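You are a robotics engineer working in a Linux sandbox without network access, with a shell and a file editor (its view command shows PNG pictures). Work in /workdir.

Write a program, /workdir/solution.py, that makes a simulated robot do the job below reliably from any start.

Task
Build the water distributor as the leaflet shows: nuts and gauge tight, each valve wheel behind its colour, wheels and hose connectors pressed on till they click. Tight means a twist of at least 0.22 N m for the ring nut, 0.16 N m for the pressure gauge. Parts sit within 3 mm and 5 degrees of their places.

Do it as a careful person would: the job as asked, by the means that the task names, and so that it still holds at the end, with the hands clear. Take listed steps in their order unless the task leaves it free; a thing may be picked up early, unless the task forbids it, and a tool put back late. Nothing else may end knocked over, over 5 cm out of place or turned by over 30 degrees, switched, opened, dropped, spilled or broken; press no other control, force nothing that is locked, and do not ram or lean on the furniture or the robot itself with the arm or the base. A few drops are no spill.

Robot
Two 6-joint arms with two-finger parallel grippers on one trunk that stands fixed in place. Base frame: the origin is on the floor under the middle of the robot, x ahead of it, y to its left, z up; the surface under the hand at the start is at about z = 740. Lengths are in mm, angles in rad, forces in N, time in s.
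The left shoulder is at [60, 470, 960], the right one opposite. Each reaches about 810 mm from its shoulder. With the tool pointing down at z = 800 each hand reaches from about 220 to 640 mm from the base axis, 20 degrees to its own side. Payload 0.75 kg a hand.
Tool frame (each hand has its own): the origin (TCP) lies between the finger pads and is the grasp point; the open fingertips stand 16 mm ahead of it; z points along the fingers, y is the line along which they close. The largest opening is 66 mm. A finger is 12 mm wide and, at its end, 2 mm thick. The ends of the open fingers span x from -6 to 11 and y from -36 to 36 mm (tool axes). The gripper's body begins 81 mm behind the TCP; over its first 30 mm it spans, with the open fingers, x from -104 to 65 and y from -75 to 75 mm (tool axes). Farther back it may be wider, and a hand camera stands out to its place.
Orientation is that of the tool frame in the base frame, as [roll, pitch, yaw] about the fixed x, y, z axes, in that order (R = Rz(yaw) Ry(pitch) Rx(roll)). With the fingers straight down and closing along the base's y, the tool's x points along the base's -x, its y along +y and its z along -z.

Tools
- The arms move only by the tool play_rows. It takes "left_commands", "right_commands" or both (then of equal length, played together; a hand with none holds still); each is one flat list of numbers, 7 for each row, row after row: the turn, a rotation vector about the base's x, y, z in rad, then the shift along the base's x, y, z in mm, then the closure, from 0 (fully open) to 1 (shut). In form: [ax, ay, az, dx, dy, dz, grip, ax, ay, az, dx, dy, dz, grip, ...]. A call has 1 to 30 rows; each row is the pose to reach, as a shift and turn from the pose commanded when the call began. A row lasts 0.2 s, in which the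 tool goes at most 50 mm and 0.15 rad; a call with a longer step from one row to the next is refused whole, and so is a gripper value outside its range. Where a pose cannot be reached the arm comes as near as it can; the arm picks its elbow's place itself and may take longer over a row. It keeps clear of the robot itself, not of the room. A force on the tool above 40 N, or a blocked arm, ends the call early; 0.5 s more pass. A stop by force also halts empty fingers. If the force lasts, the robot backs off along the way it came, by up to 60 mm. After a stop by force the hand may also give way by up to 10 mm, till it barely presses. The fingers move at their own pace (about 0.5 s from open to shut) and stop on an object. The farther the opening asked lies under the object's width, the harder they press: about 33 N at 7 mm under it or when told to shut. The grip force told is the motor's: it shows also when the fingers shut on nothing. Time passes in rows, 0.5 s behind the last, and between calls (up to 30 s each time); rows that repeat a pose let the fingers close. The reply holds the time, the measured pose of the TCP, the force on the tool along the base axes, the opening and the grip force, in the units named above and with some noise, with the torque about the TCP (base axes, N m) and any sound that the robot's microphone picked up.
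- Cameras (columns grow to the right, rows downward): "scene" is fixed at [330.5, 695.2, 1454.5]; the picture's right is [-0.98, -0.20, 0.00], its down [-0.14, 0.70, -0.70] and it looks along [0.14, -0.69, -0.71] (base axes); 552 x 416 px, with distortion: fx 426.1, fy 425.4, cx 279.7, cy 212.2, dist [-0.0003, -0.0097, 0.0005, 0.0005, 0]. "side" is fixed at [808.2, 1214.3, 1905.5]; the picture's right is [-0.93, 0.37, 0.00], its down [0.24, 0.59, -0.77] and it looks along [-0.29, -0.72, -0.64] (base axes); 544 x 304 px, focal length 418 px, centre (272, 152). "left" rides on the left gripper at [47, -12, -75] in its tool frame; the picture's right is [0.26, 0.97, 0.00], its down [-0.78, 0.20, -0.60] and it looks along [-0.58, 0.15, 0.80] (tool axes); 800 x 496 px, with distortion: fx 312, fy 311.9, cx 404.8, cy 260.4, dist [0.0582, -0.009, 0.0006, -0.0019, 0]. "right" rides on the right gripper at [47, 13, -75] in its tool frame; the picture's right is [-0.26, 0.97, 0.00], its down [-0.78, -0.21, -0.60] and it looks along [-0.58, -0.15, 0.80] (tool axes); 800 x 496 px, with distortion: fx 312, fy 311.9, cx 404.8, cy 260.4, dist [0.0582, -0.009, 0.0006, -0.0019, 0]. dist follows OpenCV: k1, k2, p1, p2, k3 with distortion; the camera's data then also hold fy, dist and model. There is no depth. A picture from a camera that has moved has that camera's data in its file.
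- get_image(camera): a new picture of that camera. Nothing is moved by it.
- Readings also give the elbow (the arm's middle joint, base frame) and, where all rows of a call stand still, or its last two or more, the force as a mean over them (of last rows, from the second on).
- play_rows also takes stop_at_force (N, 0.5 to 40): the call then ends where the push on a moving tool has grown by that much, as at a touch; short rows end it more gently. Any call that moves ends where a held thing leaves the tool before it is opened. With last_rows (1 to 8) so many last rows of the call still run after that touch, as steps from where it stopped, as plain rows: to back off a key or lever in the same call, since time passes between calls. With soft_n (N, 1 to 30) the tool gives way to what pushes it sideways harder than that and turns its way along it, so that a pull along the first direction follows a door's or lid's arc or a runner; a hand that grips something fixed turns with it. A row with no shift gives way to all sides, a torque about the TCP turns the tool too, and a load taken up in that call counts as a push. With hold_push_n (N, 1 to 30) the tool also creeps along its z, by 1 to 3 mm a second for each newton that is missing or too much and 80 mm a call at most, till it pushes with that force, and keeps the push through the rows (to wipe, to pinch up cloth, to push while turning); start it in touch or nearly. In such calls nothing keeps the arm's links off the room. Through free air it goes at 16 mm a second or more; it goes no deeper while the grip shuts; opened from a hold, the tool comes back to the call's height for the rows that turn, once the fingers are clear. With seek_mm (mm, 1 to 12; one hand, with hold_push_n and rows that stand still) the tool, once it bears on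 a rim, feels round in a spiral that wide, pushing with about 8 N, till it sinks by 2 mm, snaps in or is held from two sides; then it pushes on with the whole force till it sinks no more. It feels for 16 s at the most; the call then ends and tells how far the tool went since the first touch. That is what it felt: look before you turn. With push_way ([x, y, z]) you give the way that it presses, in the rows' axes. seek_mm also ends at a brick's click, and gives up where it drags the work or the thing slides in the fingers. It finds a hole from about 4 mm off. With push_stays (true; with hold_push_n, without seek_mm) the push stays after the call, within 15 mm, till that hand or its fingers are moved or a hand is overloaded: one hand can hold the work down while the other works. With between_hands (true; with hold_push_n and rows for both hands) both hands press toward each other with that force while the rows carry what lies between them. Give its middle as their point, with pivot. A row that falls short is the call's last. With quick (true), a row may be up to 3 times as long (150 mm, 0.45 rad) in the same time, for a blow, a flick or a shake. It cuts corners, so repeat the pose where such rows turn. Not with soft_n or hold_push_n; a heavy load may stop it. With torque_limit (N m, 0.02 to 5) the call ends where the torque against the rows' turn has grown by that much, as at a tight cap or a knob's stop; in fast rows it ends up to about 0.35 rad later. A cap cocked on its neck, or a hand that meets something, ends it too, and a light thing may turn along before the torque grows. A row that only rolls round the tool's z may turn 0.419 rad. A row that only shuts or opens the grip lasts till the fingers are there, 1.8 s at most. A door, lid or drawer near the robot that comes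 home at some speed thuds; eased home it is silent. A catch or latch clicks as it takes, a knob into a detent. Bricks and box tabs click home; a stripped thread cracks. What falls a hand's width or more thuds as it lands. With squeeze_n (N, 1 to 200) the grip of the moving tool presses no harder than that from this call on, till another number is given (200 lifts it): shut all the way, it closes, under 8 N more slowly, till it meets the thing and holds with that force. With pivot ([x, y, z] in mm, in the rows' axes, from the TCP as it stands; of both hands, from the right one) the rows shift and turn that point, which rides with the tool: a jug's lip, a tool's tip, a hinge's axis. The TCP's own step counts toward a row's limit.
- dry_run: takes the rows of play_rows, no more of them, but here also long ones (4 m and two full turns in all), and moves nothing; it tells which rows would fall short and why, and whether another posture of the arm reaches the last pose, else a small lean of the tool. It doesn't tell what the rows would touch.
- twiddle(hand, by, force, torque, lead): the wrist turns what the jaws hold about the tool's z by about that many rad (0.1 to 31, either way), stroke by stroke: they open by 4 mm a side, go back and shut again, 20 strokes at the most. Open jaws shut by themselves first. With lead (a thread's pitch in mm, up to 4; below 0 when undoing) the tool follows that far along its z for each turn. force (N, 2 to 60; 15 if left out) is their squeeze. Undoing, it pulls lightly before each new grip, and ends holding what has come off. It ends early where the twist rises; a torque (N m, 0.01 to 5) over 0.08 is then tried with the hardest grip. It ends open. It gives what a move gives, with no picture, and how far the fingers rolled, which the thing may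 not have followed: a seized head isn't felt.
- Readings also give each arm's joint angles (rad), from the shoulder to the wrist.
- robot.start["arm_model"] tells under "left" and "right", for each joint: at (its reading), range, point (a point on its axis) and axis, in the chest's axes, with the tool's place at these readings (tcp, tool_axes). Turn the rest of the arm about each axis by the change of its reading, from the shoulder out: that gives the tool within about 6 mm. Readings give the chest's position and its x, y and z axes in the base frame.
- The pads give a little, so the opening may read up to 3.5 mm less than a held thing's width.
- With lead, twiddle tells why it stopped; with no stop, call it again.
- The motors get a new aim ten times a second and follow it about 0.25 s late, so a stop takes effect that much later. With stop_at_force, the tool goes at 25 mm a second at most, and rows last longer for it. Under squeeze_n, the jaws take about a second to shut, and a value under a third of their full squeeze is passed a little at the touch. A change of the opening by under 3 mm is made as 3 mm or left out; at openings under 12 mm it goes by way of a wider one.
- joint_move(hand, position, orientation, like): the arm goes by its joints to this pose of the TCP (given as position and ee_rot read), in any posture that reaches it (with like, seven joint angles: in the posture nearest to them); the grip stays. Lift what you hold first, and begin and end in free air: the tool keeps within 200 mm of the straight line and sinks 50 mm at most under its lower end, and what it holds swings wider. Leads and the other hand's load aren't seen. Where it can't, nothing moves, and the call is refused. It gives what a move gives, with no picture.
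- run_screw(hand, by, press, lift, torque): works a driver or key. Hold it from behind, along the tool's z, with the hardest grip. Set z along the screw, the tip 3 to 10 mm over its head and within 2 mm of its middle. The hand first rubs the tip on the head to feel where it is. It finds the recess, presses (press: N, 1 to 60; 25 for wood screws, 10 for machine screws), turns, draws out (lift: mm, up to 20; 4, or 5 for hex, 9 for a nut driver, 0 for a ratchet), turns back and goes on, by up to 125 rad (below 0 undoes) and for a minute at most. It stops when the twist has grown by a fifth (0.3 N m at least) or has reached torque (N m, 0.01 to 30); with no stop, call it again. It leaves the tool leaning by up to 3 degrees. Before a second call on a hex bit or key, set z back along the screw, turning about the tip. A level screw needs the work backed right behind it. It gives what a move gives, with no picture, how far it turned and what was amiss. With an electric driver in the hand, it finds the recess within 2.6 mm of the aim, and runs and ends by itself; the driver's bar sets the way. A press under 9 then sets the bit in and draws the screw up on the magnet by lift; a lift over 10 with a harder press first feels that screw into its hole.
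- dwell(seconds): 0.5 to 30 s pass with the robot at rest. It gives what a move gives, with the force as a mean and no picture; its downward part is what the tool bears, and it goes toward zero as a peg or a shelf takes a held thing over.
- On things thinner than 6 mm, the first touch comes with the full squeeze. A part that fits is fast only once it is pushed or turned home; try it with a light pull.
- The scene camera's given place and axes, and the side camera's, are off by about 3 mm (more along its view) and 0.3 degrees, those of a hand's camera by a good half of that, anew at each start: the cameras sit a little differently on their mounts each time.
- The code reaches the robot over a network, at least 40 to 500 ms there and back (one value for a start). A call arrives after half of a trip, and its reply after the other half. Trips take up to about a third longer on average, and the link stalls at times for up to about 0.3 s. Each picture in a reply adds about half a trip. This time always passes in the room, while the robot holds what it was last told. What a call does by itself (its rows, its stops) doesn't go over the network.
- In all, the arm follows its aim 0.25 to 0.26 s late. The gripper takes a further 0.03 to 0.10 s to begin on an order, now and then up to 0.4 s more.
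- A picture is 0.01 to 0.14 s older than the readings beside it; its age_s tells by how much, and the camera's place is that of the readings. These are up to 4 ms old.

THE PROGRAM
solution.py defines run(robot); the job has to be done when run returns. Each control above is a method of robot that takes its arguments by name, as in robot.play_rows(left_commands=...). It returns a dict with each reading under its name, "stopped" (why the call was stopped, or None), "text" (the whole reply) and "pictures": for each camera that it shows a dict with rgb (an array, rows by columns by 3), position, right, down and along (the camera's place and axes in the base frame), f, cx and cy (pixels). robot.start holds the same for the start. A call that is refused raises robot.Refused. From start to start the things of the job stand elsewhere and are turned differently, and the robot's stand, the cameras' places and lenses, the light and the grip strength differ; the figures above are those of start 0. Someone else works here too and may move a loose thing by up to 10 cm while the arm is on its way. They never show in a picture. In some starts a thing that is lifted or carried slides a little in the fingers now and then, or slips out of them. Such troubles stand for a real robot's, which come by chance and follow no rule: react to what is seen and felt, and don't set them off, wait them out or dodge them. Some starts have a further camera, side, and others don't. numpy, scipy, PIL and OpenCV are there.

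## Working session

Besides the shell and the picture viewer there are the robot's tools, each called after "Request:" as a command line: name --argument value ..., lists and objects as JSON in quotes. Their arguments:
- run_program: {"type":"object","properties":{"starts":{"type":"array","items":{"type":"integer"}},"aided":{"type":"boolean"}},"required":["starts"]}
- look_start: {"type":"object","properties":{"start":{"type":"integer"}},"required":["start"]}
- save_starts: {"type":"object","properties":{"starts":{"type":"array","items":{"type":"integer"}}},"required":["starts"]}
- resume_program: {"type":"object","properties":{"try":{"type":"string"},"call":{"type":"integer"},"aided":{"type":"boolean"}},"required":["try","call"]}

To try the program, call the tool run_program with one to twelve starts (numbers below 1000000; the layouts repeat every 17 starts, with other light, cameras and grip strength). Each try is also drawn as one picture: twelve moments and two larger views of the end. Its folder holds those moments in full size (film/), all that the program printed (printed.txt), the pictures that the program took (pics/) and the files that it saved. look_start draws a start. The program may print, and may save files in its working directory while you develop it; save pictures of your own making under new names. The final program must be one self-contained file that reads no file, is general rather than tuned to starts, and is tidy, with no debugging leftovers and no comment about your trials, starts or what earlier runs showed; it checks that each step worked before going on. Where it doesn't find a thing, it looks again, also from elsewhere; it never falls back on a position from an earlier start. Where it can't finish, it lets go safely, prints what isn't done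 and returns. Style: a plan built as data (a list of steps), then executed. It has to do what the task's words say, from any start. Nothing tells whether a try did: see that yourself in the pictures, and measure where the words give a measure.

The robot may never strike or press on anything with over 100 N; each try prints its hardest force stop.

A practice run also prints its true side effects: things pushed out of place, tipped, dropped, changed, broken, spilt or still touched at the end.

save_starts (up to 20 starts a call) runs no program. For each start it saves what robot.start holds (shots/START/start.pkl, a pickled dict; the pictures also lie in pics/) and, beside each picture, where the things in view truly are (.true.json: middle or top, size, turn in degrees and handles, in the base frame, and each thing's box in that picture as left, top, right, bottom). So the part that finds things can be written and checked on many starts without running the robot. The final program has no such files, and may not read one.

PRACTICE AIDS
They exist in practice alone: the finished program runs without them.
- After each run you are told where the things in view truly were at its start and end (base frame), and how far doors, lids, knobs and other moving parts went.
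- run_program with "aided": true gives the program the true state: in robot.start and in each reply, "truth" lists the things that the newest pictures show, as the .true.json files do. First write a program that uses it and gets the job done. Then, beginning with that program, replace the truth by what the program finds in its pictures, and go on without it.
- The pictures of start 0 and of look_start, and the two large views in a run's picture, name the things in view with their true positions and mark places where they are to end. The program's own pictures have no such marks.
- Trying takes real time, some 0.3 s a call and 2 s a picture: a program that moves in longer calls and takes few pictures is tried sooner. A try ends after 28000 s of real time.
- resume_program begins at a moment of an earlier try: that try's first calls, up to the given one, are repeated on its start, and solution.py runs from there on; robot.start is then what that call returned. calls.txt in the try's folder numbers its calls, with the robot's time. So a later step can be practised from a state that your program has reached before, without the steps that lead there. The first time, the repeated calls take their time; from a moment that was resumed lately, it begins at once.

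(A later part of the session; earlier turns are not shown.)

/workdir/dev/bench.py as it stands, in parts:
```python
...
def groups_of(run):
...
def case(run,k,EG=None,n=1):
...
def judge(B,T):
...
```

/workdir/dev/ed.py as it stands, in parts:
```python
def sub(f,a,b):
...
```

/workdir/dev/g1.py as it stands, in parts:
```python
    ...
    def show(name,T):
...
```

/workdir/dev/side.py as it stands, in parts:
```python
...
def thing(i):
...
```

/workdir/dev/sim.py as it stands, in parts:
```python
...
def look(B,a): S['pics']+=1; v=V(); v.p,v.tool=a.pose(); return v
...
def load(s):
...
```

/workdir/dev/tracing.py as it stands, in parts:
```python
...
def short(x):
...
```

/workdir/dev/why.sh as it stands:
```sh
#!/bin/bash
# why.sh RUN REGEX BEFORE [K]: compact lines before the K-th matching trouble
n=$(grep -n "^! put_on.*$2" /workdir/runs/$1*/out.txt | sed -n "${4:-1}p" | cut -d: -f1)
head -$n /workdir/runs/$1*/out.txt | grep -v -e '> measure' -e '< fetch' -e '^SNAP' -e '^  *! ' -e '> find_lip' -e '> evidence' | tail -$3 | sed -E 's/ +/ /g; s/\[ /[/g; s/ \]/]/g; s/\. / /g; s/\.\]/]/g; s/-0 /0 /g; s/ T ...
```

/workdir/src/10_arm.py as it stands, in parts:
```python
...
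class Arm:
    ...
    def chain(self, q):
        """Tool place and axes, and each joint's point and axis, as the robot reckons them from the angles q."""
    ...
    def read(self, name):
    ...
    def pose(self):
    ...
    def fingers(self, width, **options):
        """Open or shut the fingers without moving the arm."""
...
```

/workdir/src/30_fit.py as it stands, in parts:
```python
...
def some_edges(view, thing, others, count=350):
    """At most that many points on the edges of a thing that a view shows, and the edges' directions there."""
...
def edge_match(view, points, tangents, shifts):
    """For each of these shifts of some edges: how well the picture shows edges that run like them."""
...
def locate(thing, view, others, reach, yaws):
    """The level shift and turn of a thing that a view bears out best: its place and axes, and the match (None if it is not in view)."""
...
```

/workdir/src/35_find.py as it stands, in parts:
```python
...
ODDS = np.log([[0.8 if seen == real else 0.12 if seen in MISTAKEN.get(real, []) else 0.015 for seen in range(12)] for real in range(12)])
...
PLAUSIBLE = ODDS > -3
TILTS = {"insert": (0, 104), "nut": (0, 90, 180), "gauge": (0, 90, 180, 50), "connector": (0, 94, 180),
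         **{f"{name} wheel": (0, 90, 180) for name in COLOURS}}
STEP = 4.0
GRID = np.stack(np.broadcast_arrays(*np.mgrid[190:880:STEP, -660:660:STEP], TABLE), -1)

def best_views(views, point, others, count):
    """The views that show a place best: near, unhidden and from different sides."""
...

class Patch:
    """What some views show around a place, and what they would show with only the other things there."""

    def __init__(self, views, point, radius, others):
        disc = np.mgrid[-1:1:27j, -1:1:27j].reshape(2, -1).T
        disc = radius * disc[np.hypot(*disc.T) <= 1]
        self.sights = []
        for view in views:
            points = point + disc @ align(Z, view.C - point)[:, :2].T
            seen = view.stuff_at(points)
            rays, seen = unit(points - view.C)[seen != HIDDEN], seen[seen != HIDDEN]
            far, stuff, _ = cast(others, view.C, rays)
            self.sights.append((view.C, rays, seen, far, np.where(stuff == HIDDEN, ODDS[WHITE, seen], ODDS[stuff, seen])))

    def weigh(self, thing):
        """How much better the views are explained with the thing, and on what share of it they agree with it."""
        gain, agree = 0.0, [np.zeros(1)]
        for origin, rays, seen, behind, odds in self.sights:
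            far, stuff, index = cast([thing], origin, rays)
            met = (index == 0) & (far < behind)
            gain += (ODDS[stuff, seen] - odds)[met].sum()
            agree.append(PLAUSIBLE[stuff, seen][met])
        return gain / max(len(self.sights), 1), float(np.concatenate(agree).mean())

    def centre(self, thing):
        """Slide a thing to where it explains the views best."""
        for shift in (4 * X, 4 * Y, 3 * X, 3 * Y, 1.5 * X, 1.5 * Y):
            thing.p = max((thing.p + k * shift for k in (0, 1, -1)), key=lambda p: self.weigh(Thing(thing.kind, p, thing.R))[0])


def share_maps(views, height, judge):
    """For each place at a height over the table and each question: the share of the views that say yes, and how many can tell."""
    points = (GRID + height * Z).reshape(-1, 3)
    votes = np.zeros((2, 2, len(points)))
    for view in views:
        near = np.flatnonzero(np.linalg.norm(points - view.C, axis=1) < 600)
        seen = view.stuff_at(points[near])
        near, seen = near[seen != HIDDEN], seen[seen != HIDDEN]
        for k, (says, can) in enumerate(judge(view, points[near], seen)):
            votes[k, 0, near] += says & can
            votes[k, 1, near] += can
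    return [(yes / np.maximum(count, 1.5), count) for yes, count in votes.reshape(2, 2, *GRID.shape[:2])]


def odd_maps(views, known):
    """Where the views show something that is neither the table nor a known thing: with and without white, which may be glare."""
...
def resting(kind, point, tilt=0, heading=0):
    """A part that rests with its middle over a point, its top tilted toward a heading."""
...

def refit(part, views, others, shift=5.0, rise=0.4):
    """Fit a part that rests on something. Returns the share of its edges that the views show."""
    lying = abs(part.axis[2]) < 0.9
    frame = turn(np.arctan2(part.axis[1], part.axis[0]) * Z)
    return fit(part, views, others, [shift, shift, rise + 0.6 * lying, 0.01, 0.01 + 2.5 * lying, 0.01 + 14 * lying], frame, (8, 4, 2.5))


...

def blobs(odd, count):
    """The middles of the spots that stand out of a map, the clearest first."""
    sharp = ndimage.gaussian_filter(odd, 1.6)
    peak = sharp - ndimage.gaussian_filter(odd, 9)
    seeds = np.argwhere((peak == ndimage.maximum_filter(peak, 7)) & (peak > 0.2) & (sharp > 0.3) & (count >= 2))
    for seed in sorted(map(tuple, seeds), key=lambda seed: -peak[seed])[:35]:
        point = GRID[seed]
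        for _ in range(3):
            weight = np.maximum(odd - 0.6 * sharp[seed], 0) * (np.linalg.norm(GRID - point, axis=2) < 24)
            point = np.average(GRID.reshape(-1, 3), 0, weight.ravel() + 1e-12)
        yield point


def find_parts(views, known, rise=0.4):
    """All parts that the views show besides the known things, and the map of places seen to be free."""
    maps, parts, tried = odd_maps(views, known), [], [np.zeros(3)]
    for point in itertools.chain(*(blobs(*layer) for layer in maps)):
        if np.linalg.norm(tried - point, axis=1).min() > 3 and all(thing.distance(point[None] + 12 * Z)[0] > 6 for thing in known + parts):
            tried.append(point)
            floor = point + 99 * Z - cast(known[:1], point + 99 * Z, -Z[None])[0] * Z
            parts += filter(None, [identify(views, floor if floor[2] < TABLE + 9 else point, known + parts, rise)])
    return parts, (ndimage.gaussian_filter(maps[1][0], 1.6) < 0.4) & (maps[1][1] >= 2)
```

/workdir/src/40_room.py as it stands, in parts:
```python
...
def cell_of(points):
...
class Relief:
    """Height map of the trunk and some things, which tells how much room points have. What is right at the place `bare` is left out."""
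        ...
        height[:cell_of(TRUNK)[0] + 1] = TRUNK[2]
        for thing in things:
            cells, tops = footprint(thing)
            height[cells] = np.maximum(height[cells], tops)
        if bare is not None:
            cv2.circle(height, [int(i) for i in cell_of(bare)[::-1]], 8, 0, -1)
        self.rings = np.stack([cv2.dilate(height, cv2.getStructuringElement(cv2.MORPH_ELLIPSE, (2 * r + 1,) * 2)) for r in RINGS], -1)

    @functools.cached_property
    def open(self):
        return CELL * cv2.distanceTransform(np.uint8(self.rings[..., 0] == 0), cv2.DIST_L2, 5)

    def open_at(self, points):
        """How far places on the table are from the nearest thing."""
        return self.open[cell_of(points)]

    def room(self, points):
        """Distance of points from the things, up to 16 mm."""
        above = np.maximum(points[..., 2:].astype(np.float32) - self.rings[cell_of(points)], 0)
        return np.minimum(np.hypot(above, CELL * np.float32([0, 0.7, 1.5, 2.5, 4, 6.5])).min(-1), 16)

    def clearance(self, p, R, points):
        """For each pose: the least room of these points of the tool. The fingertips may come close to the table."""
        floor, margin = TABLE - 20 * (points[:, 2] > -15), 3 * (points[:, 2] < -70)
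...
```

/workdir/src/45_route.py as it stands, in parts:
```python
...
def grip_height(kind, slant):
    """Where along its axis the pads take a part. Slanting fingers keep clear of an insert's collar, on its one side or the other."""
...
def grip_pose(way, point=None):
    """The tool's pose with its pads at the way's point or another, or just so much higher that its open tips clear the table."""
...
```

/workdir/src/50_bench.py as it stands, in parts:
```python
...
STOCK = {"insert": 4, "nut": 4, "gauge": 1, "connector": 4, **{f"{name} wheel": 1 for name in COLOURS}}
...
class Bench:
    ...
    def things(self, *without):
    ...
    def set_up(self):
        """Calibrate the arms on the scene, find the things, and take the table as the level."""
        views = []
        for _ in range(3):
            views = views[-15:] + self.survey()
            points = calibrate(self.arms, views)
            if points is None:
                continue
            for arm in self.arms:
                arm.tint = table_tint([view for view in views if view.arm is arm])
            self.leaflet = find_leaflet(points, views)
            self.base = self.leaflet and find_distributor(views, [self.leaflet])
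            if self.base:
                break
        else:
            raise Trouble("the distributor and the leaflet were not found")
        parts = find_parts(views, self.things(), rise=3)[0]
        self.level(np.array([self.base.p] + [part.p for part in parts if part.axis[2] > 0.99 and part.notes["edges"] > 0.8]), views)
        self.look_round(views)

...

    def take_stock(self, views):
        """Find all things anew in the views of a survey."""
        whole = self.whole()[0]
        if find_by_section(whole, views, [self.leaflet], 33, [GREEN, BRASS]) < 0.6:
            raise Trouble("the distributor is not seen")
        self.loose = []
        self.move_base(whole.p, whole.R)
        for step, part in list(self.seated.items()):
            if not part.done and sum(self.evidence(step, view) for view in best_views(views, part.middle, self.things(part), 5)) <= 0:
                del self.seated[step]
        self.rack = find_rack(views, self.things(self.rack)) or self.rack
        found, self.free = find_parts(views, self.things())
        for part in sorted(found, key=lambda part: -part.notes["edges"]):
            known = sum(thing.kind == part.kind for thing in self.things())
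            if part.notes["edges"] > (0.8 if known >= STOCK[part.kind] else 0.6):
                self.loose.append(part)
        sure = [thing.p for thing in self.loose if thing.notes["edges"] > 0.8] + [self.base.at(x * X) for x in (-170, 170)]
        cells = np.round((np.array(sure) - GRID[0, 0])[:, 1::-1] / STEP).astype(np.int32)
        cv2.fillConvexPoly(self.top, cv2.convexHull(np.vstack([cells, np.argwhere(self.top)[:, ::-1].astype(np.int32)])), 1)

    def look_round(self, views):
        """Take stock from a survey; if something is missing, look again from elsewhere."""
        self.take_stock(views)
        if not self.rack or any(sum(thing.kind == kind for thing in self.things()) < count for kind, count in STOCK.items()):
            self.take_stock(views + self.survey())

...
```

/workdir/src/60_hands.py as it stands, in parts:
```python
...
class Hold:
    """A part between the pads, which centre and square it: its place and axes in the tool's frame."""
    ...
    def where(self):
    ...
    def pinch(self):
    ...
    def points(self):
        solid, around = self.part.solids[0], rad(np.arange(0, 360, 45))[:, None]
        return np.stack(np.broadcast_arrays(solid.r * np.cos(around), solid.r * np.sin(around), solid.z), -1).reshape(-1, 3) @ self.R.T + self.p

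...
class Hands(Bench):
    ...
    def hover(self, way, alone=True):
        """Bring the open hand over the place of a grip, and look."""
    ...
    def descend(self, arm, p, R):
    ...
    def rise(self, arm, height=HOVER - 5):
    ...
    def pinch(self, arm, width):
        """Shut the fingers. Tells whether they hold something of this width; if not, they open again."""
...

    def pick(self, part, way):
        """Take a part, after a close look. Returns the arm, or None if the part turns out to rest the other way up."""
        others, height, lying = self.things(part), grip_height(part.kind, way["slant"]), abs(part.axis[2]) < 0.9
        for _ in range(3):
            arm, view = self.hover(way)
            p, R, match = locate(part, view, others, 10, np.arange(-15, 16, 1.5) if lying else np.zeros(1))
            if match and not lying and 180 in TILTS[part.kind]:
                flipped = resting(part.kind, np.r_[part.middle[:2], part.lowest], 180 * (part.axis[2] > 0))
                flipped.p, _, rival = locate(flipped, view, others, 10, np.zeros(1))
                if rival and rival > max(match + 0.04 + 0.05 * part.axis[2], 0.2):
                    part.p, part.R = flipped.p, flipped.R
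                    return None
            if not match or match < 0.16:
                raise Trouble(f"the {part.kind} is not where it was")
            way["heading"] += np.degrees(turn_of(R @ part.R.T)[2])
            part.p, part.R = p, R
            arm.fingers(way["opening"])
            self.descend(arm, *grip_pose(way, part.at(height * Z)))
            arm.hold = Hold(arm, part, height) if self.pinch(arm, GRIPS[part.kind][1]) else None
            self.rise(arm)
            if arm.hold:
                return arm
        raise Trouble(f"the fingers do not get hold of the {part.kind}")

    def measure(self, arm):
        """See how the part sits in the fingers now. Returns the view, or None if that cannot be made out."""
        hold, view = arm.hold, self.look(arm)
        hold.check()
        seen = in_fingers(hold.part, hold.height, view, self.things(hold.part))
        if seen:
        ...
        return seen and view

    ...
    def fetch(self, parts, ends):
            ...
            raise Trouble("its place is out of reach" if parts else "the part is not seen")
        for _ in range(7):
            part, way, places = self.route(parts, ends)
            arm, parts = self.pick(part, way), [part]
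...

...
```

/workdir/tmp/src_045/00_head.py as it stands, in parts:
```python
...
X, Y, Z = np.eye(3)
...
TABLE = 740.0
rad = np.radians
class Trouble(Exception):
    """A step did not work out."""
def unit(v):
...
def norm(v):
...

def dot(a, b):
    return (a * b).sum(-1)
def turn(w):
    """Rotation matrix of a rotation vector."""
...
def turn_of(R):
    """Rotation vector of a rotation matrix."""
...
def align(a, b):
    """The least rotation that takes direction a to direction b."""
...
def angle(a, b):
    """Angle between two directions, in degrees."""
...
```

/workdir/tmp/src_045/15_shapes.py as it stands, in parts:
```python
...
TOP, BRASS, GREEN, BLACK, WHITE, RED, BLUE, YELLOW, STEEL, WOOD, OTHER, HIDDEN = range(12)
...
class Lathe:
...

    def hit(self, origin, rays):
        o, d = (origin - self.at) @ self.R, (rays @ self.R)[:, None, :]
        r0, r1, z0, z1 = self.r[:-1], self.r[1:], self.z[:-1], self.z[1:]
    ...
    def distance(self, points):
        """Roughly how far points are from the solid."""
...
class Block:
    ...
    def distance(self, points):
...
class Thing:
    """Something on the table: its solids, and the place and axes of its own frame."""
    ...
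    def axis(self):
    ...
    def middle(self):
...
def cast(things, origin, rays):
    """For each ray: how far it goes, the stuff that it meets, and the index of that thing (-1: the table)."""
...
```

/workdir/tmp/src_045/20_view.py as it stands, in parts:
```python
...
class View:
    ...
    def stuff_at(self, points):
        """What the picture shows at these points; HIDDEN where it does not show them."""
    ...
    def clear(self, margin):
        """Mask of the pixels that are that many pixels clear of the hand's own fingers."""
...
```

```bash
cd /workdir && cp -r src tmp/src_052 && python3 - <<'EOF'
import sys,re; sys.path.insert(0,'dev')
from ed import sub
s=open('src/35_find.py').read()
a=s.index('class Patch:'); b=s.index('def share_maps')
s=s[:a]+'''class Patch:
    """What some views show around a place, and what they would show with only the other things there."""
    PITCH, COUNT = 2.5, 45
    SLIDES = np.array([[x, y, 0] for x in np.arange(-15, 16, PITCH) for y in np.arange(-15, 16, 2.5) if np.hypot(x, y) < 17])

    def __init__(self, views, point, others):
        square = self.PITCH * (np.mgrid[:self.COUNT, :self.COUNT].reshape(2, -1).T - self.COUNT // 2)
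        self.relief, self.sights = Relief(others), []
        for view in views:
            frame = align(Z, point - view.C)
            points = point + square @ frame[:, :2].T
            rays, seen = unit(points - view.C), view.stuff_at(points)
            far, stuff, _ = cast(others, view.C, rays)
            self.sights.append((view.C, frame, rays, seen, far * (seen != HIDDEN), ODDS[np.where(stuff == HIDDEN, WHITE, stuff), seen]))

    def weigh(self, thing, shifts=np.zeros((1, 3))):
        """For some shifts of a thing: how much better the views are explained with it, and on what share of it they agree with it."""
        gain, agree, count = np.zeros((3, len(shifts)))
        for origin, frame, rays, seen, behind, odds in self.sights:
            far, stuff, index = cast([thing], origin, rays)
            hits, moves = np.flatnonzero(index == 0), shifts @ frame
            at = np.clip(hits + (np.round(moves / self.PITCH).astype(int) @ [self.COUNT, 1, 0])[:, None], 0, len(rays) - 1)
            met = far[hits] + moves[:, 2:] < behind[at]
            gain += dot(ODDS[stuff[hits], seen[at]] - odds[at], met)
            agree += dot(PLAUSIBLE[stuff[hits], seen[at]], met)
            count += met.sum(1)
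        return gain * self.PITCH ** 2 / 10 / len(self.sights), agree / (count + 1)

    def drop(self, part):
        """Slide a part, resting on whatever is under it, to where it explains the views best. Returns its gain there, and the part."""
        points = part.p + part.solids[0].rims @ part.R.T + self.SLIDES[:, None]
        shifts = self.SLIDES + (np.maximum(self.relief.rings[cell_of(points) + (0,)], TABLE) - points[..., 2]).max(1)[:, None] * Z
        gain = self.weigh(part, shifts)[0]
        part.p = part.p + shifts[gain.argmax()]
        return gain.max(), part


'''+s[b:]
a=s.index('def refit('); b=s.index('def blobs')
s=s[:a]+'''def refit(part, views, others, rise, leaning):
    """Fit a part that rests on something. Returns the share of its edges that the views show."""
    lying = abs(part.axis[2]) < 0.9
    spread = [5, 5, 3, 8, 8, 14] if leaning else [5, 5, rise + 0.6 * lying, 0.01, 0.01 + 2.5 * lying, 0.01 + 14 * lying]
    return fit(part, views, others, spread, turn(np.arctan2(part.axis[1], part.axis[0]) * Z), (8, 4, 2.5))


def identify(views, point, others, kinds, rise):
    """The part that best explains what the views show over a point; None if none does. Beside other things it may lean."""
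    views = best_views(views, point + 14 * Z, others, 5)
    if len(views) < 2:
        return None
    patch = Patch(views, point + 18 * Z, others)

    def best(kinds, tilts, step):
        guesses = [max((patch.drop(resting(kind, point, tilt, heading)) for heading in range(0, 360, step if tilt % 180 else 360)), key=first)
                   for kind in kinds for tilt in tilts or TILTS[kind]]
        return sorted(guesses, key=first, reverse=True)

    guesses = best(list(dict.fromkeys(part.kind for _, part in best(kinds, (0, 180, 90), 90)))[:3], None, 30)[:4]
    leaning = best([guesses[0][1].kind], range(15, 180, 15), 30)[:3] if patch.relief.open_at(point) < 25 and guesses[0][0] > 10 else []
    found = []
    for gain, part in guesses + leaning:
        if gain > 0.65 * guesses[0][0] - 25:
            leans, floor = (gain, part) in leaning, part.lowest
            edges = part.notes["edges"] = refit(part, views, others, rise, leans)
            (gain,), (agree,) = patch.weigh(part)
            creases = np.mean([edge_match(view, *some_edges(view, part, others), NUDGES).max() for view in views])
            part.notes.update(agree=agree, creases=creases, gain=gain, leans=leans)
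            DEBUG(part, part.lowest - floor)
            if edges > 0.5 and agree > min(0.7, 1.45 - edges) and gain > 15 and abs(part.lowest - floor) < 2.5 + rise + 3 * leans:
                found.append((gain * edges * creases * (1 + 0.1 * part.axis[2]) * (1 - 0.1 * leans), part))
    return max(found, key=first, default=(0, None))[1]


def DEBUG(*a): pass


'''+s[b:]
s=s.replace('''            floor = point + 99 * Z - cast(known[:1], point + 99 * Z, -Z[None])[0] * Z
            parts += filter(None, [identify(views, floor if floor[2] < TABLE + 9 else point, known + parts, rise)])''','''            parts += filter(None, [identify(views, point, known + parts, TILTS, rise)])''')
s=s.replace('''STEP = 4.0
''','''NUDGES = np.array(list(itertools.product((-0.5, 0, 0.5), repeat=3)))
STEP = 4.0
''')
open('src/35_find.py','w').write(s)
sub('src/00_head.py','''def dot(a, b):''','''def first(items):
    return items[0]


def dot(a, b):''')
sub('src/15_shapes.py','''    def hit(self, origin, rays):
        o, d =''','''    @functools.cached_property
    def rims(self):
        """Points round each rim."""
        around = rad(np.arange(0, 360, 45))[:, None]
        return np.stack(np.broadcast_arrays(self.r * np.cos(around), self.r * np.sin(around), self.z), -1).reshape(-1, 3)

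    def hit(self, origin, rays):
        o, d =''')
sub('src/60_hands.py','''        solid, around = self.part.solids[0], rad(np.arange(0, 360, 45))[:, None]
        return np.stack(np.broadcast_arrays(solid.r * np.cos(around), solid.r * np.sin(around), solid.z), -1).reshape(-1, 3) @ self.R.T + self.p''','''        return self.part.solids[0].rims @ self.R.T + self.p''')
EOF
cat > dev/one.py <<'EOF'
"""one.py RUN:k x y: hypotheses of identify near a place"""
import sys; sys.path.insert(0,'/workdir/dev')
from bench import *
pts=np.array(sys.argv[2:],float).reshape(-1,2)
def D(part,dz):
    if np.linalg.norm(pts-part.middle[:2],axis=1).min()<30: print('  %-10s'%part.kind,np.round(part.middle),'t%.0f dz%.1f'%(angle(part.axis,Z),dz),' '.join('%s%.2f'%(k[0],v) for k,v in part.notes.items()))
lib.DEBUG=D
old=lib.identify
def I(v,p,*a):
    near=np.linalg.norm(pts-p[:2],axis=1).min()<30
    if near: print('blob',np.round(p))
    r=old(v,p,*a)
    if near: print('  ->',r and short(r))
    return r
lib.identify=I
run,k=sys.argv[1].split(':'); B,V,T=case(run,int(k)); t=time.time(); B.take_stock(V); print('%.0fs'%(time.time()-t),'; '.join(judge(B,T)))
EOF
(python3 dev/one.py 050_start122:2 540 -136 346 -91 403 313 486 -270 > tmp/b1.txt & python3 dev/one.py 050_start124:2 294 223 381 -31 > tmp/b2.txt; wait); cat tmp/b1.txt tmp/b2.txt
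```

```text
blob [ 487. -270.  740.]
  connector  [ 486. -271.  763.] t180 dz0.1 e0.75 a0.64 c0.53 g284.88 l0.00
  -> None
blob [410. 317. 740.]
  yellow wheel [408. 316. 749.] t180 dz0.1 e0.88 a0.89 c0.60 g196.31 l0.00
  yellow wheel [408. 316. 749.] t0 dz0.3 e0.83 a0.87 c0.45 g183.56 l0.00
  yellow wheel [409. 317. 756.] t88 dz-1.0 e0.88 a0.85 c0.27 g164.69 l0.00
  -> yellow wheel[408.4 316.1 757.5] t180
blob [ 522. -151.  740.]
  connector  [ 520. -154.  756.] t92 dz0.5 e0.86 a0.81 c0.44 g370.68 l0.00
  -> connector[ 517.3 -131.5  757.1] t92
blob [351. -85. 740.]
  nut        [356. -90. 748.] t180 dz0.1 e0.94 a0.87 c0.49 g238.39 l0.00
  nut        [356. -91. 748.] t0 dz0.1 e0.86 a0.86 c0.49 g230.50 l0.00
  nut        [355. -93. 757.] t93 dz-1.2 e0.86 a0.86 c0.29 g189.10 l0.00
  nut        [356. -91. 749.] t171 dz-1.6 e0.95 a0.89 c0.52 g249.31 l1.00
  nut        [356. -91. 749.] t7 dz-0.4 e0.90 a0.89 c0.48 g240.08 l1.00
  nut        [356. -91. 750.] t160 dz-3.2 e0.90 a0.88 c0.41 g245.90 l1.00
  -> nut[355.9 -90.6 740.1] t0
19s MISS insert[ 540 -136  751] t104; TILT nut[346 -91 751] t166 as 0; insert:3; connector:3
blob [288. 224. 740.]
  insert     [291. 224. 761.] t0 dz0.1 e0.78 a0.86 c0.33 g109.72 l0.00
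  insert     [293. 227. 760.] t101 dz-1.5 e0.56 a0.75 c0.19 g50.54 l0.00
  insert     [292. 224. 761.] t36 dz-0.4 e0.96 a0.94 c0.53 g140.80 l1.00
  insert     [292. 224. 761.] t35 dz-0.6 e0.93 a0.94 c0.52 g140.39 l1.00
  insert     [292. 224. 761.] t37 dz-5.6 e0.95 a0.95 c0.52 g143.67 l1.00
  -> insert[280.1 221.7 743.6] t36
17s MISS nut[381 -31 755] t180; nut:3
```

```bash
cd /workdir && python3 - <<'EOF'
import sys,re; sys.path.insert(0,'dev')
from ed import sub
s=open('src/35_find.py').read()
a=s.index('def blobs(')
s=s[:a]+'''def blobs(odd, count, least=0.2, most=35):
    """The middles of the spots that stand out of a map, the clearest first."""
    sharp = ndimage.gaussian_filter(odd, 1.6)
    peak = sharp - ndimage.gaussian_filter(odd, 9)
    seeds = np.argwhere((peak == ndimage.maximum_filter(peak, 7)) & (peak > least) & (sharp > least + 0.1) & (count >= 2))
    for seed in sorted(map(tuple, seeds), key=lambda seed: -peak[seed])[:most]:
        point = GRID[seed]
        for _ in range(3):
            weight = np.maximum(odd - 0.6 * sharp[seed], 0) * (np.linalg.norm(GRID - point, axis=2) < 24)
            point = np.average(GRID.reshape(-1, 3), 0, weight.ravel() + 1e-12)
        yield point


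def find_parts(views, known, rise=0.4):
    """All parts that the views show besides the known things, and the map of places seen to be free."""
    maps, parts, tried = odd_maps(views, known), [], [np.zeros(3)]
    for point in itertools.chain(*(blobs(*layer) for layer in maps)):
        if np.linalg.norm(tried - point, axis=1).min() > 6 and all(thing.distance(point[None] + 12 * Z)[0] > 6 for thing in known + parts):
            tried.append(point)
            parts += filter(None, [identify(views, point, known + parts, TILTS, rise)])
    return parts, (ndimage.gaussian_filter(maps[1][0], 1.6) < 0.4) & (maps[1][1] >= 2)


def find_strays(views, known, kind):
    """Parts of one kind that hardly stand out, as against or on other things."""
    def judge(view, points, seen):
        far, stuff, _ = cast(known, view.C, unit(points - view.C))
        return [(np.isin(seen, SHAPES[kind][0].stuff) & (seen != stuff), (stuff != HIDDEN) & (far > np.linalg.norm(points - view.C, axis=1)))]
    parts = []
    for point in blobs(*share_maps(views, 14, judge)[0], least=0.08, most=16):
        parts += filter(None, [identify(views, point, known + parts, [kind])])
    return parts
'''
s=s.replace('def identify(views, point, others, kinds, rise):','def identify(views, point, others, kinds, rise=0.4):')
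s=s.replace('(1 + 0.1 * part.axis[2]) * (1 - 0.1 * leans)','(1 + 0.03 * part.axis[2]) * (1 - 0.08 * leans)')
open('src/35_find.py','w').write(s)
sub('src/50_bench.py','''        for part in sorted(found, key=lambda part: -part.notes["edges"]):
            known = sum(thing.kind == part.kind for thing in self.things())
            if part.notes["edges"] > (0.8 if known >= STOCK[part.kind] else 0.6):
                self.loose.append(part)
''','''        self.admit(found)
        for kind in self.missing():
            self.admit(find_strays(views, self.things(), kind))
''')
sub('src/50_bench.py','''    def take_stock(self, views):''','''    def missing(self):
        return [kind for kind, count in STOCK.items() if sum(thing.kind == kind for thing in self.things()) < count]

    def admit(self, found):
        """Take note of found parts, the clearest first. One more than is called for has to be very clear."""
        for part in sorted(found, key=lambda part: -part.notes["edges"]):
            if part.notes["edges"] > (0.6 if part.kind in self.missing() else 0.8):
                self.loose.append(part)

    def take_stock(self, views):''')
sub('src/50_bench.py','''        if not self.rack or any(sum(thing.kind == kind for thing in self.things()) < count for kind, count in STOCK.items()):''','''        if not self.rack or self.missing():''')
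EOF
(python3 dev/one.py 050_start122:2 540 -136 > tmp/b1.txt & python3 dev/one.py 050_start124:2 381 -31 > tmp/b2.txt; wait); cat tmp/b1.txt tmp/b2.txt; ls -d runs/*/keep | tr '\n' ' ' | sed 's/runs.//g; s/.keep//g'
```

```text
blob [ 522. -151.  740.]
  connector  [ 520. -154.  756.] t92 dz0.5 e0.86 a0.81 c0.44 g370.68 l0.00
  -> connector[ 517.3 -131.5  757.1] t92
blob [ 546. -131.  740.]
  insert     [ 549. -134.  750.] t106 dz-0.6 e0.90 a0.91 c0.44 g118.84 l0.00
  insert     [ 549. -133.  750.] t110 dz-2.1 e0.90 a0.91 c0.42 g115.03 l1.00
  insert     [ 549. -133.  750.] t113 dz-3.0 e0.93 a0.90 c0.41 g114.15 l1.00
  insert     [ 549. -138.  748.] t96 dz-3.0 e0.83 a0.83 c0.38 g88.09 l1.00
  -> insert[ 552.4 -113.7  756.2] t106
blob [ 521. -131.  740.]
  -> None
25s connector:3
blob [381. -31. 740.]
  nut        [382. -29. 756.] t180 dz0.1 e0.94 a0.83 c0.63 g232.46 l0.00
  nut        [382. -29. 756.] t0 dz0.2 e0.81 a0.82 c0.53 g227.51 l0.00
  nut        [382. -31. 759.] t89 dz-1.8 e0.80 a0.80 c0.44 g185.57 l0.00
  nut        [382. -29. 756.] t173 dz2.5 e0.93 a0.83 c0.62 g234.21 l1.00
  nut        [382. -29. 756.] t152 dz-0.9 e0.92 a0.84 c0.48 g232.01 l1.00
  nut        [382. -29. 757.] t11 dz-0.1 e0.86 a0.82 c0.51 g226.08 l1.00
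  -> nut[381.9 -29.  763.3] t180
blob [381. -31. 740.]
  nut        [392. -42. 759.] t0 dz-0.0 e0.68 a0.70 c0.24 g-58.18 l0.00
  nut        [396. -34. 769.] t90 dz-0.2 e0.64 a0.57 c0.27 g-63.72 l0.00
  -> None
20s 
043_start15 043_start8 044_start1 044_start15 044_start4 044_start6 045_start12 045_start15 045_start16 045_start6 048_start104 048_start105 048_start109 048_start112 048_start12 048_start15 050_start122 050_start124 050_start128 052_start200 052_start201 052_start202 052_start203 052_start204 052_start205 
```

```bash
cd /workdir && cat > dev/hyp.py <<'EOF'
"""hyp.py OUT RUN:k ..: all hypotheses of identify, for thresholds"""
import sys; sys.path.insert(0,'/workdir/dev')
from bench import *
H=[]; cur=[]; res=[]
lib.DEBUG=lambda part,dz: cur.append(dict(part.notes,kind=part.kind,m=part.middle,t=angle(part.axis,Z),dz=dz))
old=lib.identify
def I(v,p,o,k,*a):
    cur.clear(); r=old(v,p,o,k,*a); H.append((len(k),list(cur))); return r
lib.identify=I
for a in sys.argv[2:]:
    run,k=a.split(':'); EG=groups_of(run)
    if int(k)>=len(EG[1]): continue
    B,V,T=case(run,int(k),EG); before=[(p.kind,p.middle,angle(p.axis,Z)) for p in B.loose]; H=[]; t=time.time(); B.take_stock(V); print(a,'%.0fs'%(time.time()-t),len(T),'; '.join(judge(B,T)),flush=True)
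    for kind in ('insert','nut','gauge','connector','white wheel','yellow wheel'): find_strays(V,B.things(),kind)
    res.append((a,T,before,H)); pickle.dump(res,open(sys.argv[1],'wb'))
EOF
(python3 dev/hyp.py tmp/h1.pkl 050_start122:{0,1,2,12} 050_start124:{0,1,3} 050_start128:{0,1,3} 044_start{1,4,6}:0 045_start16:0 043_start8:0 > tmp/b1.txt 2>&1 & python3 dev/hyp.py tmp/h2.pkl 052_start20{0,1,2,3,4,5}:0 052_start20{0,2,4}:1 052_start204:2 048_start{104,105,109,112,12}:0 > tmp/b2.txt 2>&1; wait); cat tmp/b1.txt tmp/b2.txt
```

```text
050_start122:0 20s 15 
050_start122:1 23s 15 
050_start122:2 25s 15 connector:3
050_start122:12 25s 0 connector:3
050_start124:0 16s 15 
050_start124:1 22s 15 
050_start124:3 21s 15 
050_start128:0 13s 15 
050_start128:1 16s 0 
050_start128:3 17s 0 
044_start1:0 20s 15 
044_start4:0 16s 15 
044_start6:0 17s 15 
045_start16:0 19s 15 
043_start8:0 18s 15 
052_start200:0 16s 15 
052_start201:0 16s 15 
052_start202:0 15s 15 
052_start203:0 16s 15 
052_start204:0 16s 15 
052_start205:0 20s 15 
052_start200:1 20s 15 
052_start202:1 17s 15 
052_start204:1 17s 15 
052_start204:2 13s 15 
048_start104:0 16s 15 
048_start105:0 17s 15 
048_start109:0 17s 15 
048_start112:0 16s 15 
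048_start12:0 18s 15 
```

```bash
cd /workdir && cat > dev/hyp2.py <<'EOF'
import pickle,numpy as np,sys
np.set_printoptions(precision=2,suppress=True,linewidth=200)
R=sum([pickle.load(open(f,'rb')) for f in sys.argv[1:]],[]); Tr=[]; Fa=[]; mar=[]
sc=lambda h:h['gain']*h['edges']*h['creases']*(1+0.03*np.cos(np.radians(h['t'])))*(1-0.08*h['leans'])
for a,T,before,H in R:
    ref=[(t['name'],np.array(t['centre']),t['tilt']) for t in T]+before+([('connector',np.array([486,-271,763]),180)] if '122' in a else [])
    for nk,hs in H:
        hs=[h for h in hs if h['gain']>15 and abs(h['dz'])<2.9+3*h['leans']]
        if not hs: continue
        h=max(hs,key=sc); ok=[r for r in ref if h['kind'].split()[0] in r[0] and np.linalg.norm(r[1]-h['m'])<13]
        (Tr if ok else Fa).append((a,nk,h))
        if ok:
            riv=[g for g in hs if abs(g['t']-ok[0][2])>4 or g['kind']!=h['kind']]; good=[g for g in hs if not any(g is r for r in riv)]
            if riv and good: g=max(riv,key=sc); mar.append((sc(g)/max(map(sc,good)),a,h['kind'],ok[0][2],g['kind'],round(g['t']),g['leans']))
f=lambda x:'%s %d %s %s t%.0f e%.2f a%.2f c%.2f g%.0f l%d'%(x[0],x[1],x[2]['kind'],np.round(x[2]['m']),*[x[2][k] for k in('t','edges','agree','creases','gain','leans')])
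print(len(Tr),len(Fa))
for k in('edges','agree','creases','gain'):
    print(k); [print('  T',f(x)) for x in sorted(Tr,key=lambda x:x[2][k])[:4]]
[print('F',f(x)) for x in sorted(Fa,key=lambda x:-x[2]['creases']*x[2]['edges'])[:10]]
for m in sorted(mar,reverse=True)[:12]: print('%.2f'%m[0],*m[1:])
EOF
python3 dev/hyp2.py tmp/h1.pkl tmp/h2.pkl
```

```text
471 1151
edges
  T 050_start122:12 8 connector [ 488. -273.  762.] t180 e0.75 a0.65 c0.53 g300 l0
  T 050_start122:2 8 connector [ 486. -271.  763.] t180 e0.75 a0.64 c0.53 g285 l0
  T 050_start122:2 1 connector [ 486. -271.  763.] t180 e0.75 a0.64 c0.53 g283 l0
  T 050_start122:2 1 connector [ 486. -271.  763.] t180 e0.75 a0.64 c0.53 g283 l0
agree
  T 050_start124:1 8 connector [ 311. -266.  763.] t180 e0.83 a0.63 c0.56 g252 l0
  T 052_start201:0 8 insert [267.   2. 761.] t0 e0.97 a0.63 c0.48 g87 l0
  T 050_start122:2 1 connector [ 486. -271.  763.] t180 e0.75 a0.64 c0.53 g283 l0
  T 050_start122:2 1 connector [ 486. -271.  763.] t180 e0.75 a0.64 c0.53 g283 l0
creases
  T 048_start112:0 8 white wheel [440. 306. 749.] t0 e0.84 a0.96 c0.38 g201 l0
  T 050_start122:1 8 insert [599. 261. 751.] t105 e0.91 a0.84 c0.38 g100 l0
  T 050_start128:3 8 insert [562. 122. 750.] t105 e0.94 a0.90 c0.39 g126 l0
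  T 044_start4:0 8 insert [399. 376. 761.] t0 e0.92 a0.84 c0.40 g125 l0
gain
  T 050_start124:3 8 insert [294. -12. 751.] t104 e0.95 a0.84 c0.46 g84 l0
  T 050_start128:1 8 insert [578. 367. 751.] t105 e0.95 a0.89 c0.40 g86 l0
  T 052_start201:0 8 insert [267.   2. 761.] t0 e0.97 a0.63 c0.48 g87 l0
  T 050_start128:1 8 insert [566. 121. 753.] t84 e0.95 a0.86 c0.50 g87 l1
F 050_start128:0 8 connector [ 576. -125.  763.] t0 e0.96 a0.86 c0.61 g395 l0
F 050_start124:0 8 connector [ 600. -155.  763.] t0 e0.96 a0.87 c0.58 g440 l0
F 052_start200:0 1 nut [552.  90. 763.] t78 e0.87 a0.69 c0.62 g90 l1
F 050_start122:0 8 connector [ 533. -305.  762.] t0 e0.93 a0.81 c0.57 g354 l0
F 052_start200:0 1 nut [555.  49. 766.] t90 e0.92 a0.49 c0.57 g21 l0
F 050_start124:0 8 connector [ 454. -245.  763.] t0 e0.88 a0.89 c0.55 g373 l0
F 050_start128:3 8 nut [396. 174. 761.] t92 e0.75 a0.49 c0.59 g21 l1
F 050_start128:3 1 nut [396. 174. 761.] t93 e0.75 a0.50 c0.59 g26 l1
F 050_start128:0 8 connector [ 580. -248.  756.] t94 e0.87 a0.90 c0.50 g460 l0
F 050_start122:12 1 insert [ 548. -133.  751.] t105 e0.95 a0.89 c0.46 g92 l0
3.09 050_start128:1 insert 104.14024909914185 insert 84 True
1.46 050_start128:3 white wheel 1.3363671372914987e-05 white wheel 180 False
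1.40 050_start128:1 white wheel 1.3115919625095442e-05 white wheel 180 False
1.35 050_start128:3 yellow wheel 9.391510108767544e-06 yellow wheel 180 False
1.26 050_start122:12 yellow wheel 8.954453545231656e-06 yellow wheel 180 False
1.22 050_start128:1 yellow wheel 8.2776426154535e-06 yellow wheel 180 False
0.88 050_start122:1 nut 166 nut 180 False
0.87 050_start128:3 insert 104.8677814584338 insert 109 True
0.86 044_start6:0 white wheel 0 white wheel 180 False
0.86 048_start104:0 white wheel 0 white wheel 180 False
0.85 050_start122:2 insert 104 insert 113 True
0.85 052_start204:1 white wheel 0 white wheel 180 False
```

```bash
cd /workdir && cat > tmp/h3.py <<'EOF'
exec(open('dev/hyp2.py').read().split("print(len(Tr)")[0])
for k in('insert','nut','gauge','connector','white wheel','yellow wheel','red wheel','blue wheel'):
    A=np.array([[x[2][j] for j in('edges','agree','creases','gain')] for x in Tr if x[2]['kind']==k]); print(k,len(A),A.min(0),np.median(A,0))
    F=[x for x in Fa if x[2]['kind']==k and x[2]['edges']>0.6 and x[2]['creases']>0.28 and x[2]['agree']>0.5 and not (k=='connector' and x[2]['gain']>300)]
    [print('   F',f(x)) for x in sorted(F,key=lambda x:-x[2]['creases']*x[2]['edges']*x[2]['gain'])[:4]]
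EOF
python3 tmp/h3.py tmp/h1.pkl tmp/h2.pkl
```

```text
insert 101 [ 0.88  0.63  0.38 83.74] [  0.95   0.87   0.5  140.7 ]
   F 050_start122:12 1 insert [ 548. -133.  751.] t105 e0.95 a0.89 c0.46 g92 l0
nut 109 [  0.83   0.69   0.47 142.13] [  0.94   0.92   0.65 280.85]
   F 052_start200:0 1 nut [552.  90. 763.] t78 e0.87 a0.69 c0.62 g90 l1
   F 052_start200:0 1 nut [540. 157. 772.] t81 e0.74 a0.75 c0.54 g100 l1
   F 052_start200:1 1 nut [526. 219. 766.] t90 e0.74 a0.77 c0.44 g111 l0
   F 052_start200:0 1 nut [531. 222. 779.] t78 e0.69 a0.73 c0.54 g95 l1
gauge 28 [  0.91   0.72   0.55 258.18] [  0.95   0.9    0.7  420.62]
connector 119 [  0.75   0.63   0.42 252.27] [  0.89   0.87   0.55 395.94]
white wheel 29 [  0.8    0.76   0.38 104.  ] [  0.9    0.96   0.47 192.55]
yellow wheel 29 [  0.88   0.89   0.5  196.31] [  0.98   0.98   0.53 297.66]
red wheel 28 [  0.96   0.96   0.54 275.38] [  1.     0.99   0.58 297.  ]
blue wheel 28 [  0.89   0.75   0.51 220.44] [  0.96   0.88   0.62 310.67]
```

```bash
cd /workdir && python3 - <<'EOF'
import sys,re; sys.path.insert(0,'dev')
from ed import sub
s=open('src/35_find.py').read()
a=s.index('def refit('); b=s.index('def blobs')
s=s[:a]+'''def refit(part, views, others, rise, leans):
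    """Fit a part that rests on something. Returns the share of its outline that the views show, and their match with all its edges."""
    lying, floor = abs(part.axis[2]) < 0.9, part.lowest
    spread = [5, 5, 3, 8, 8, 14] if leans else [5, 5, rise + 0.6 * lying, 0.01, 0.01 + 2.5 * lying, 0.01 + 14 * lying]
    outline = fit(part, views, others, spread, turn(np.arctan2(part.axis[1], part.axis[0]) * Z), (8, 4, 2.5))
    match = np.mean([edge_match(view, *some_edges(view, part, others), NUDGES).max() for view in views])
    return outline, match * (abs(part.lowest - floor) < 2.5 + spread[2])


def identify(views, point, others, kinds, rise=0.4):
    """The part that best explains what the views show over a point; None if none does. Beside other things it may lean."""
    views = best_views(views, point + 14 * Z, others, 5)
    if len(views) < 2:
        return None
    patch = Patch(views, point + 18 * Z, others)

    def best(kinds, tilts, step):
        guesses = [max((patch.drop(resting(kind, point, tilt, heading)) for heading in range(0, 360, step if tilt % 180 else 360)), key=first)
                   for kind in kinds for tilt in tilts or TILTS[kind]]
        return [part for gain, part in sorted(guesses, key=first, reverse=True) if gain > max(0.5 * max(map(first, guesses)), 20)]

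    flat = best(list(dict.fromkeys(part.kind for part in best(kinds, (0, 180, 90), 60)))[:3], None, 30)[:4]
    leaning = best([flat[0].kind], range(15, 180, 15), 30)[:3] if flat and patch.relief.open_at(point) < 25 else []
    found = []
    for part in flat + leaning:
        outline, match = refit(part, views, others, rise, part in leaning)
        (gain,), (agree,) = patch.weigh(part)
        part.notes["rating"] = gain * outline * match * (1 + 0.03 * part.axis[2] - 0.08 * (part in leaning))
        found += [part] * bool(outline > 0.65 and match > 0.3 and agree > 0.55 and gain > 50)
    return max(found, key=lambda part: part.notes["rating"], default=None)


'''+s[b:]
s=s.replace('''    """Parts of one kind that hardly stand out, as against or on other things."""''','''    """Parts of one kind that hardly stand out, as against or on other things; the clearest first."""''')
s=s.replace('''[kind])])
    return parts
''','''[kind])])
    return sorted(parts, key=lambda part: -part.notes["rating"])
''')
open('src/35_find.py','w').write(s)
s=open('src/50_bench.py').read()
a=s.index('    def admit('); b=s.index('    def take_stock')
s=s[:a]+s[b:]
s=s.replace('''        found, self.free = find_parts(views, self.things())
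        self.admit(found)
        for kind in self.missing():
            self.admit(find_strays(views, self.things(), kind))
        sure = [thing.p for thing in self.loose if thing.notes["edges"] > 0.8] + [self.base.at(x * X) for x in (-170, 170)]
''','''        self.loose, self.free = find_parts(views, self.things())
        for kind in self.missing():
            for part in find_strays(views, self.things(), kind):
                self.loose += [part] * (kind in self.missing())
        sure = [thing.p for thing in self.loose] + [self.base.at(x * X) for x in (-170, 170)]
''')
s=s.replace(''' if part.axis[2] > 0.99 and part.notes["edges"] > 0.8])''',''' if part.axis[2] > 0.999])''')
open('src/50_bench.py','w').write(s)
EOF
grep -n '"edges"\|"agree"\|refit(' src/*.py dev/sim.py dev/mksetup.py | cut -c1-150
(python3 dev/bench.py 050_start122:0,1,2,3,12 050_start124:0,1,3,5 050_start128:0,1,3 044_start{1,4,6}:0 045_start16:0 043_start8:0 > tmp/b1.txt 2>&1 & python3 dev/bench.py 052_start20{0,1,2,3,4,5}:0 052_start20{0,2,4}:1 052_start204:2 048_start{104,105,109,112,12}:0 > tmp/b2.txt 2>&1; wait); cat tmp/b1.txt tmp/b2.txt | tr '\n' ',' | sed 's/_start/./g'
```

```text
src/35_find.py:162:def refit(part, views, others, rise, leans):
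src/35_find.py:187:        outline, match = refit(part, views, others, rise, part in leaning)
050.122 0 20s 15 ,050.122 1 21s 15 ,050.122 2 20s 15 ,050.122 3 20s 15 ,050.122 12 19s 0 ,050.124 0 14s 15 ,050.124 1 19s 15 ,050.124 3 19s 15 ,050.124 5 16s 15 ,050.128 0 12s 15 ,050.128 1 14s 0 ,050.128 3 14s 0 ,044.1 0 18s 15 ,044.4 0 14s 15 ,044.6 0 16s 15 ,045.16 0 16s 15 ,043.8 0 17s 15 ,052.200 0 16s 15 ,052.201 0 15s 15 ,052.202 0 14s 15 ,052.203 0 15s 15 ,052.204 0 15s 15 ,052.205 0 17s 15 ,052.200 1 19s 15 ,052.202 1 15s 15 ,052.204 1 15s 15 ,052.204 2 12s 15 ,048.104 0 14s 15 ,048.105 0 15s 15 ,048.109 0 15s 15 ,048.112 0 14s 15 ,048.12 0 15s 15 ,
```

```bash
cd /workdir && python3 - <<'EOF'
import re,glob,collections
for f in sorted(glob.glob('runs/05[02]*/out.txt')):
    L=open(f).read().split('\n'); out=[]
    for i,l in enumerate(L):
        m=re.match(r'\s*> pick (\w+).*?\] t(\d+)',l)
        if m and m[1] not in('insert',):
            s=[re.search(r' m([\d.]+)',x)[1][2:] for x in L[i+1:i+9] if 'summit pick' in x]
            if len(s)>=2 and ('050' in f or int(s[0])-int(s[1])<12): out.append('%s%s:%s/%s'%(m[1][:2],m[2] if m[2]!='0' else '',s[0],s[1]))
    print(f[5:17],' '.join(out))
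EOF
```

```text
050_start122 re:50/44 co:53/29 co:51/30 nu:60/35 ga:79/54 nu:63/35 nu:61/35 bl:56/44 ye:43/38 nu:64/37 wh:43/36 co:40/25 nu:64/36 nu:53/34 nu:30/30 re:48/41 co180:41/28
050_start124 bl:57/46 ga:77/54 ye:46/38 nu:67/36 re:04/05 co:51/21 nu:60/34 co:55/23 nu:62/36 nu:62/34 co:51/33 wh:46/38 co:50/33 nu:62/35 nu:52/28 nu:46/31 re:49/43 bl:53/33 ye:45/32 co180:47/32 co180:32/22
050_start128 re:50/42 ye:47/43 ga:81/54 co:49/23 nu:65/36 co:52/30 nu:61/35 nu:63/35 bl:53/44 co:54/32 wh:39/30 nu:60/33 nu:62/38 nu:58/35 nu:63/34 nu:64/38 nu:48/33 nu:39/30 ga:78/52 re:56/41 ye:37/50 ye180:46/32 wh:30/46 wh180:63/37 co180:43/27
052_start200 ga:07/06 re:54/44 wh:30/20
052_start201 wh:47/40 wh:40/33
052_start202 nu:02/02 nu:37/30 ye:43/36 ye:47/37 wh:42/35 wh:38/29
052_start203 nu:09/08 nu:39/31 wh:40/32 wh:45/34
052_start204 wh:42/35 wh:34/30 co:02/02
052_start205 nu:05/05 nu:34/27 nu:43/33 wh:47/40 wh:40/35
```

```bash
cd /workdir && python3 - <<'EOF'
import sys,re; sys.path.insert(0,'dev')
s=open('src/60_hands.py').read()
a=s.index('    def pick(self'); b=s.index('    def measure(')
s=s[:a]+'''    def confirm(self, part, view):
        """Note a loose part's pose from a close view. Tells whether it rests much as was thought."""
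        others, lying, was = self.things(part), abs(part.axis[2]) < 0.9, (part.middle, part.axis)
        p, R, match = locate(part, view, others, 10, np.arange(-15, 16, 1.5) if lying else np.zeros(1))
        if match and not lying and 180 in TILTS[part.kind]:
            flipped = locate(Thing(part.kind, 2 * part.middle - part.p, part.R * [1, -1, -1]), view, others, 10, np.zeros(1))
            if flipped[2] and flipped[2] > match + 0.06:
                p, R, match = flipped
        if not match or match < 0.18:
            raise Trouble(f"the {part.kind} is not where it was")
        part.p, part.R = p, R
        return norm(part.middle - was[0]) < 5 and angle(part.axis, was[1]) < 12

    def pick(self, part, way):
        """Take a part, after a close look. Returns the arm, or None if another grip is called for."""
        arm, view = self.hover(way)
        axes, height = part.R, grip_height(part.kind, way["slant"])
        if not self.confirm(part, view):
            return None
        way["heading"] += np.degrees(turn_of(part.R @ axes.T)[2])
        arm.fingers(way["opening"])
        self.descend(arm, *grip_pose(way, part.at(height * Z)))
        if self.pinch(arm, GRIPS[part.kind][1]):
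            arm.hold = Hold(arm, part, height)
        else:
            arm.mishaps.append(arm.pose())
        self.rise(arm)
        return arm.hold and arm

'''+s[b:]
s=s.replace('''        for _ in range(7):
            part, way, places = self.route''','''        for _ in range(9):
            part, way, places = self.route''')
open('src/60_hands.py','w').write(s)
EOF
dev/why.sh 050_start124 'in the way of the insert' 18 1; echo;  dev/why.sh 050_start124 'in the way of the conn' 16 1
```

```text
  pic 182 left 
 summit pick [-2.9 -1.7 2] m0.58 bg0.15
  1347 L3 [446.2 299.4 788.8] h-120.1 l47.9 F [-4 1 2] w27.9 
  1350 L10 [444.9 302 750.5] h-122.7 l48.0 F [-6 1 2] w27.9 
  1351 L3 [445.3 301.8 750.3] h-122.7 l48.1 F [-6 1 3] w12.9 
  1353 L7 [429.4 277.9 799.6] h-122.8 l48.0 F [5 0 -5] w12.9 
 > carry L [443]
  1360 L30 seat[-1.6 -8.3 73.9] h164.9 l-57.3 F [-4 10 1] w12.9 
  1361 L4 seat[-3.8 -4.2 46.3] h164.9 l-55.9 F [-2 6 1] w12.9 
  pic 183 left 
 summit measure [-0.3 -0.1 0.1 0.6] m0.55 bg0.16
 pinch [3.3 0.56 10.49] slant -56.2 tilt 0.5 TRUE [472.0, -87.0, 846.0] tilt 0 (off [-0.6 -1 -0.2])
 summit follow_base [-0.3 -0.2 -1.6] m0.46 bg0.15
 < carry <L [477 -81 808] h165 l-56 s-56 sw0 r-1 c1.6/1.6>
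 > engage L insert 4 165.00
  1364 L7 seat[-2.7 2.7 14.7] h164.9 l-55.4 F [-4 8 3] w12.9 
  1366 L8 seat[3 -5.6 28.5] h165.0 l-56.5 F [0 -2 1] w12.6 
! put_on something is in the way of the insert

 summit pick [-0.6 0.1 0] m0.56 bg0.12
  3161 R3 [326.9 -217.6 795.4] h167.9 l43.9 F [-5 -4 2] w44.9 
  3163 R10 [327.4 -216.2 756.5] h167.5 l43.8 F [-4 -2 2] w44.9 
  3165 R3 [327.4 -215.8 756.2] h167.4 l44.1 F [-3 -2 2] w30.6 
  3167 R7 [306.2 -212 801.7] h167.4 l44.2 F [4 4 -4] w30.6 
 > carry R [321]
  3173 R27 seat[0.6 2.7 50] h-149.9 l-49.4 F [-2 -3 2] w30.6 
  pic 380 right 
 summit measure [-0.9 0.3 0.1 0.5] m0.48 bg0.14
 pinch [2.49 0.5 9.11] slant -49.8 tilt 0.8 
 summit follow_base [-0.1 0 0.1] m0.49 bg0.15
 < carry <R [424 118 790] h210 l-48 s-48 sw0 r-1 c1.2/1.2>
 > engage R hose connector 1 210.00
  3176 R7 seat[-0.7 -3.1 24.9] h-149.9 l-49.4 F [-2 -3 2] w30.6 
  3178 R7 seat[1.1 4.5 35.2] h-149.6 l-50.4 F [1 -1 2] w30.6 
! put_on something is in the way of the connector
```

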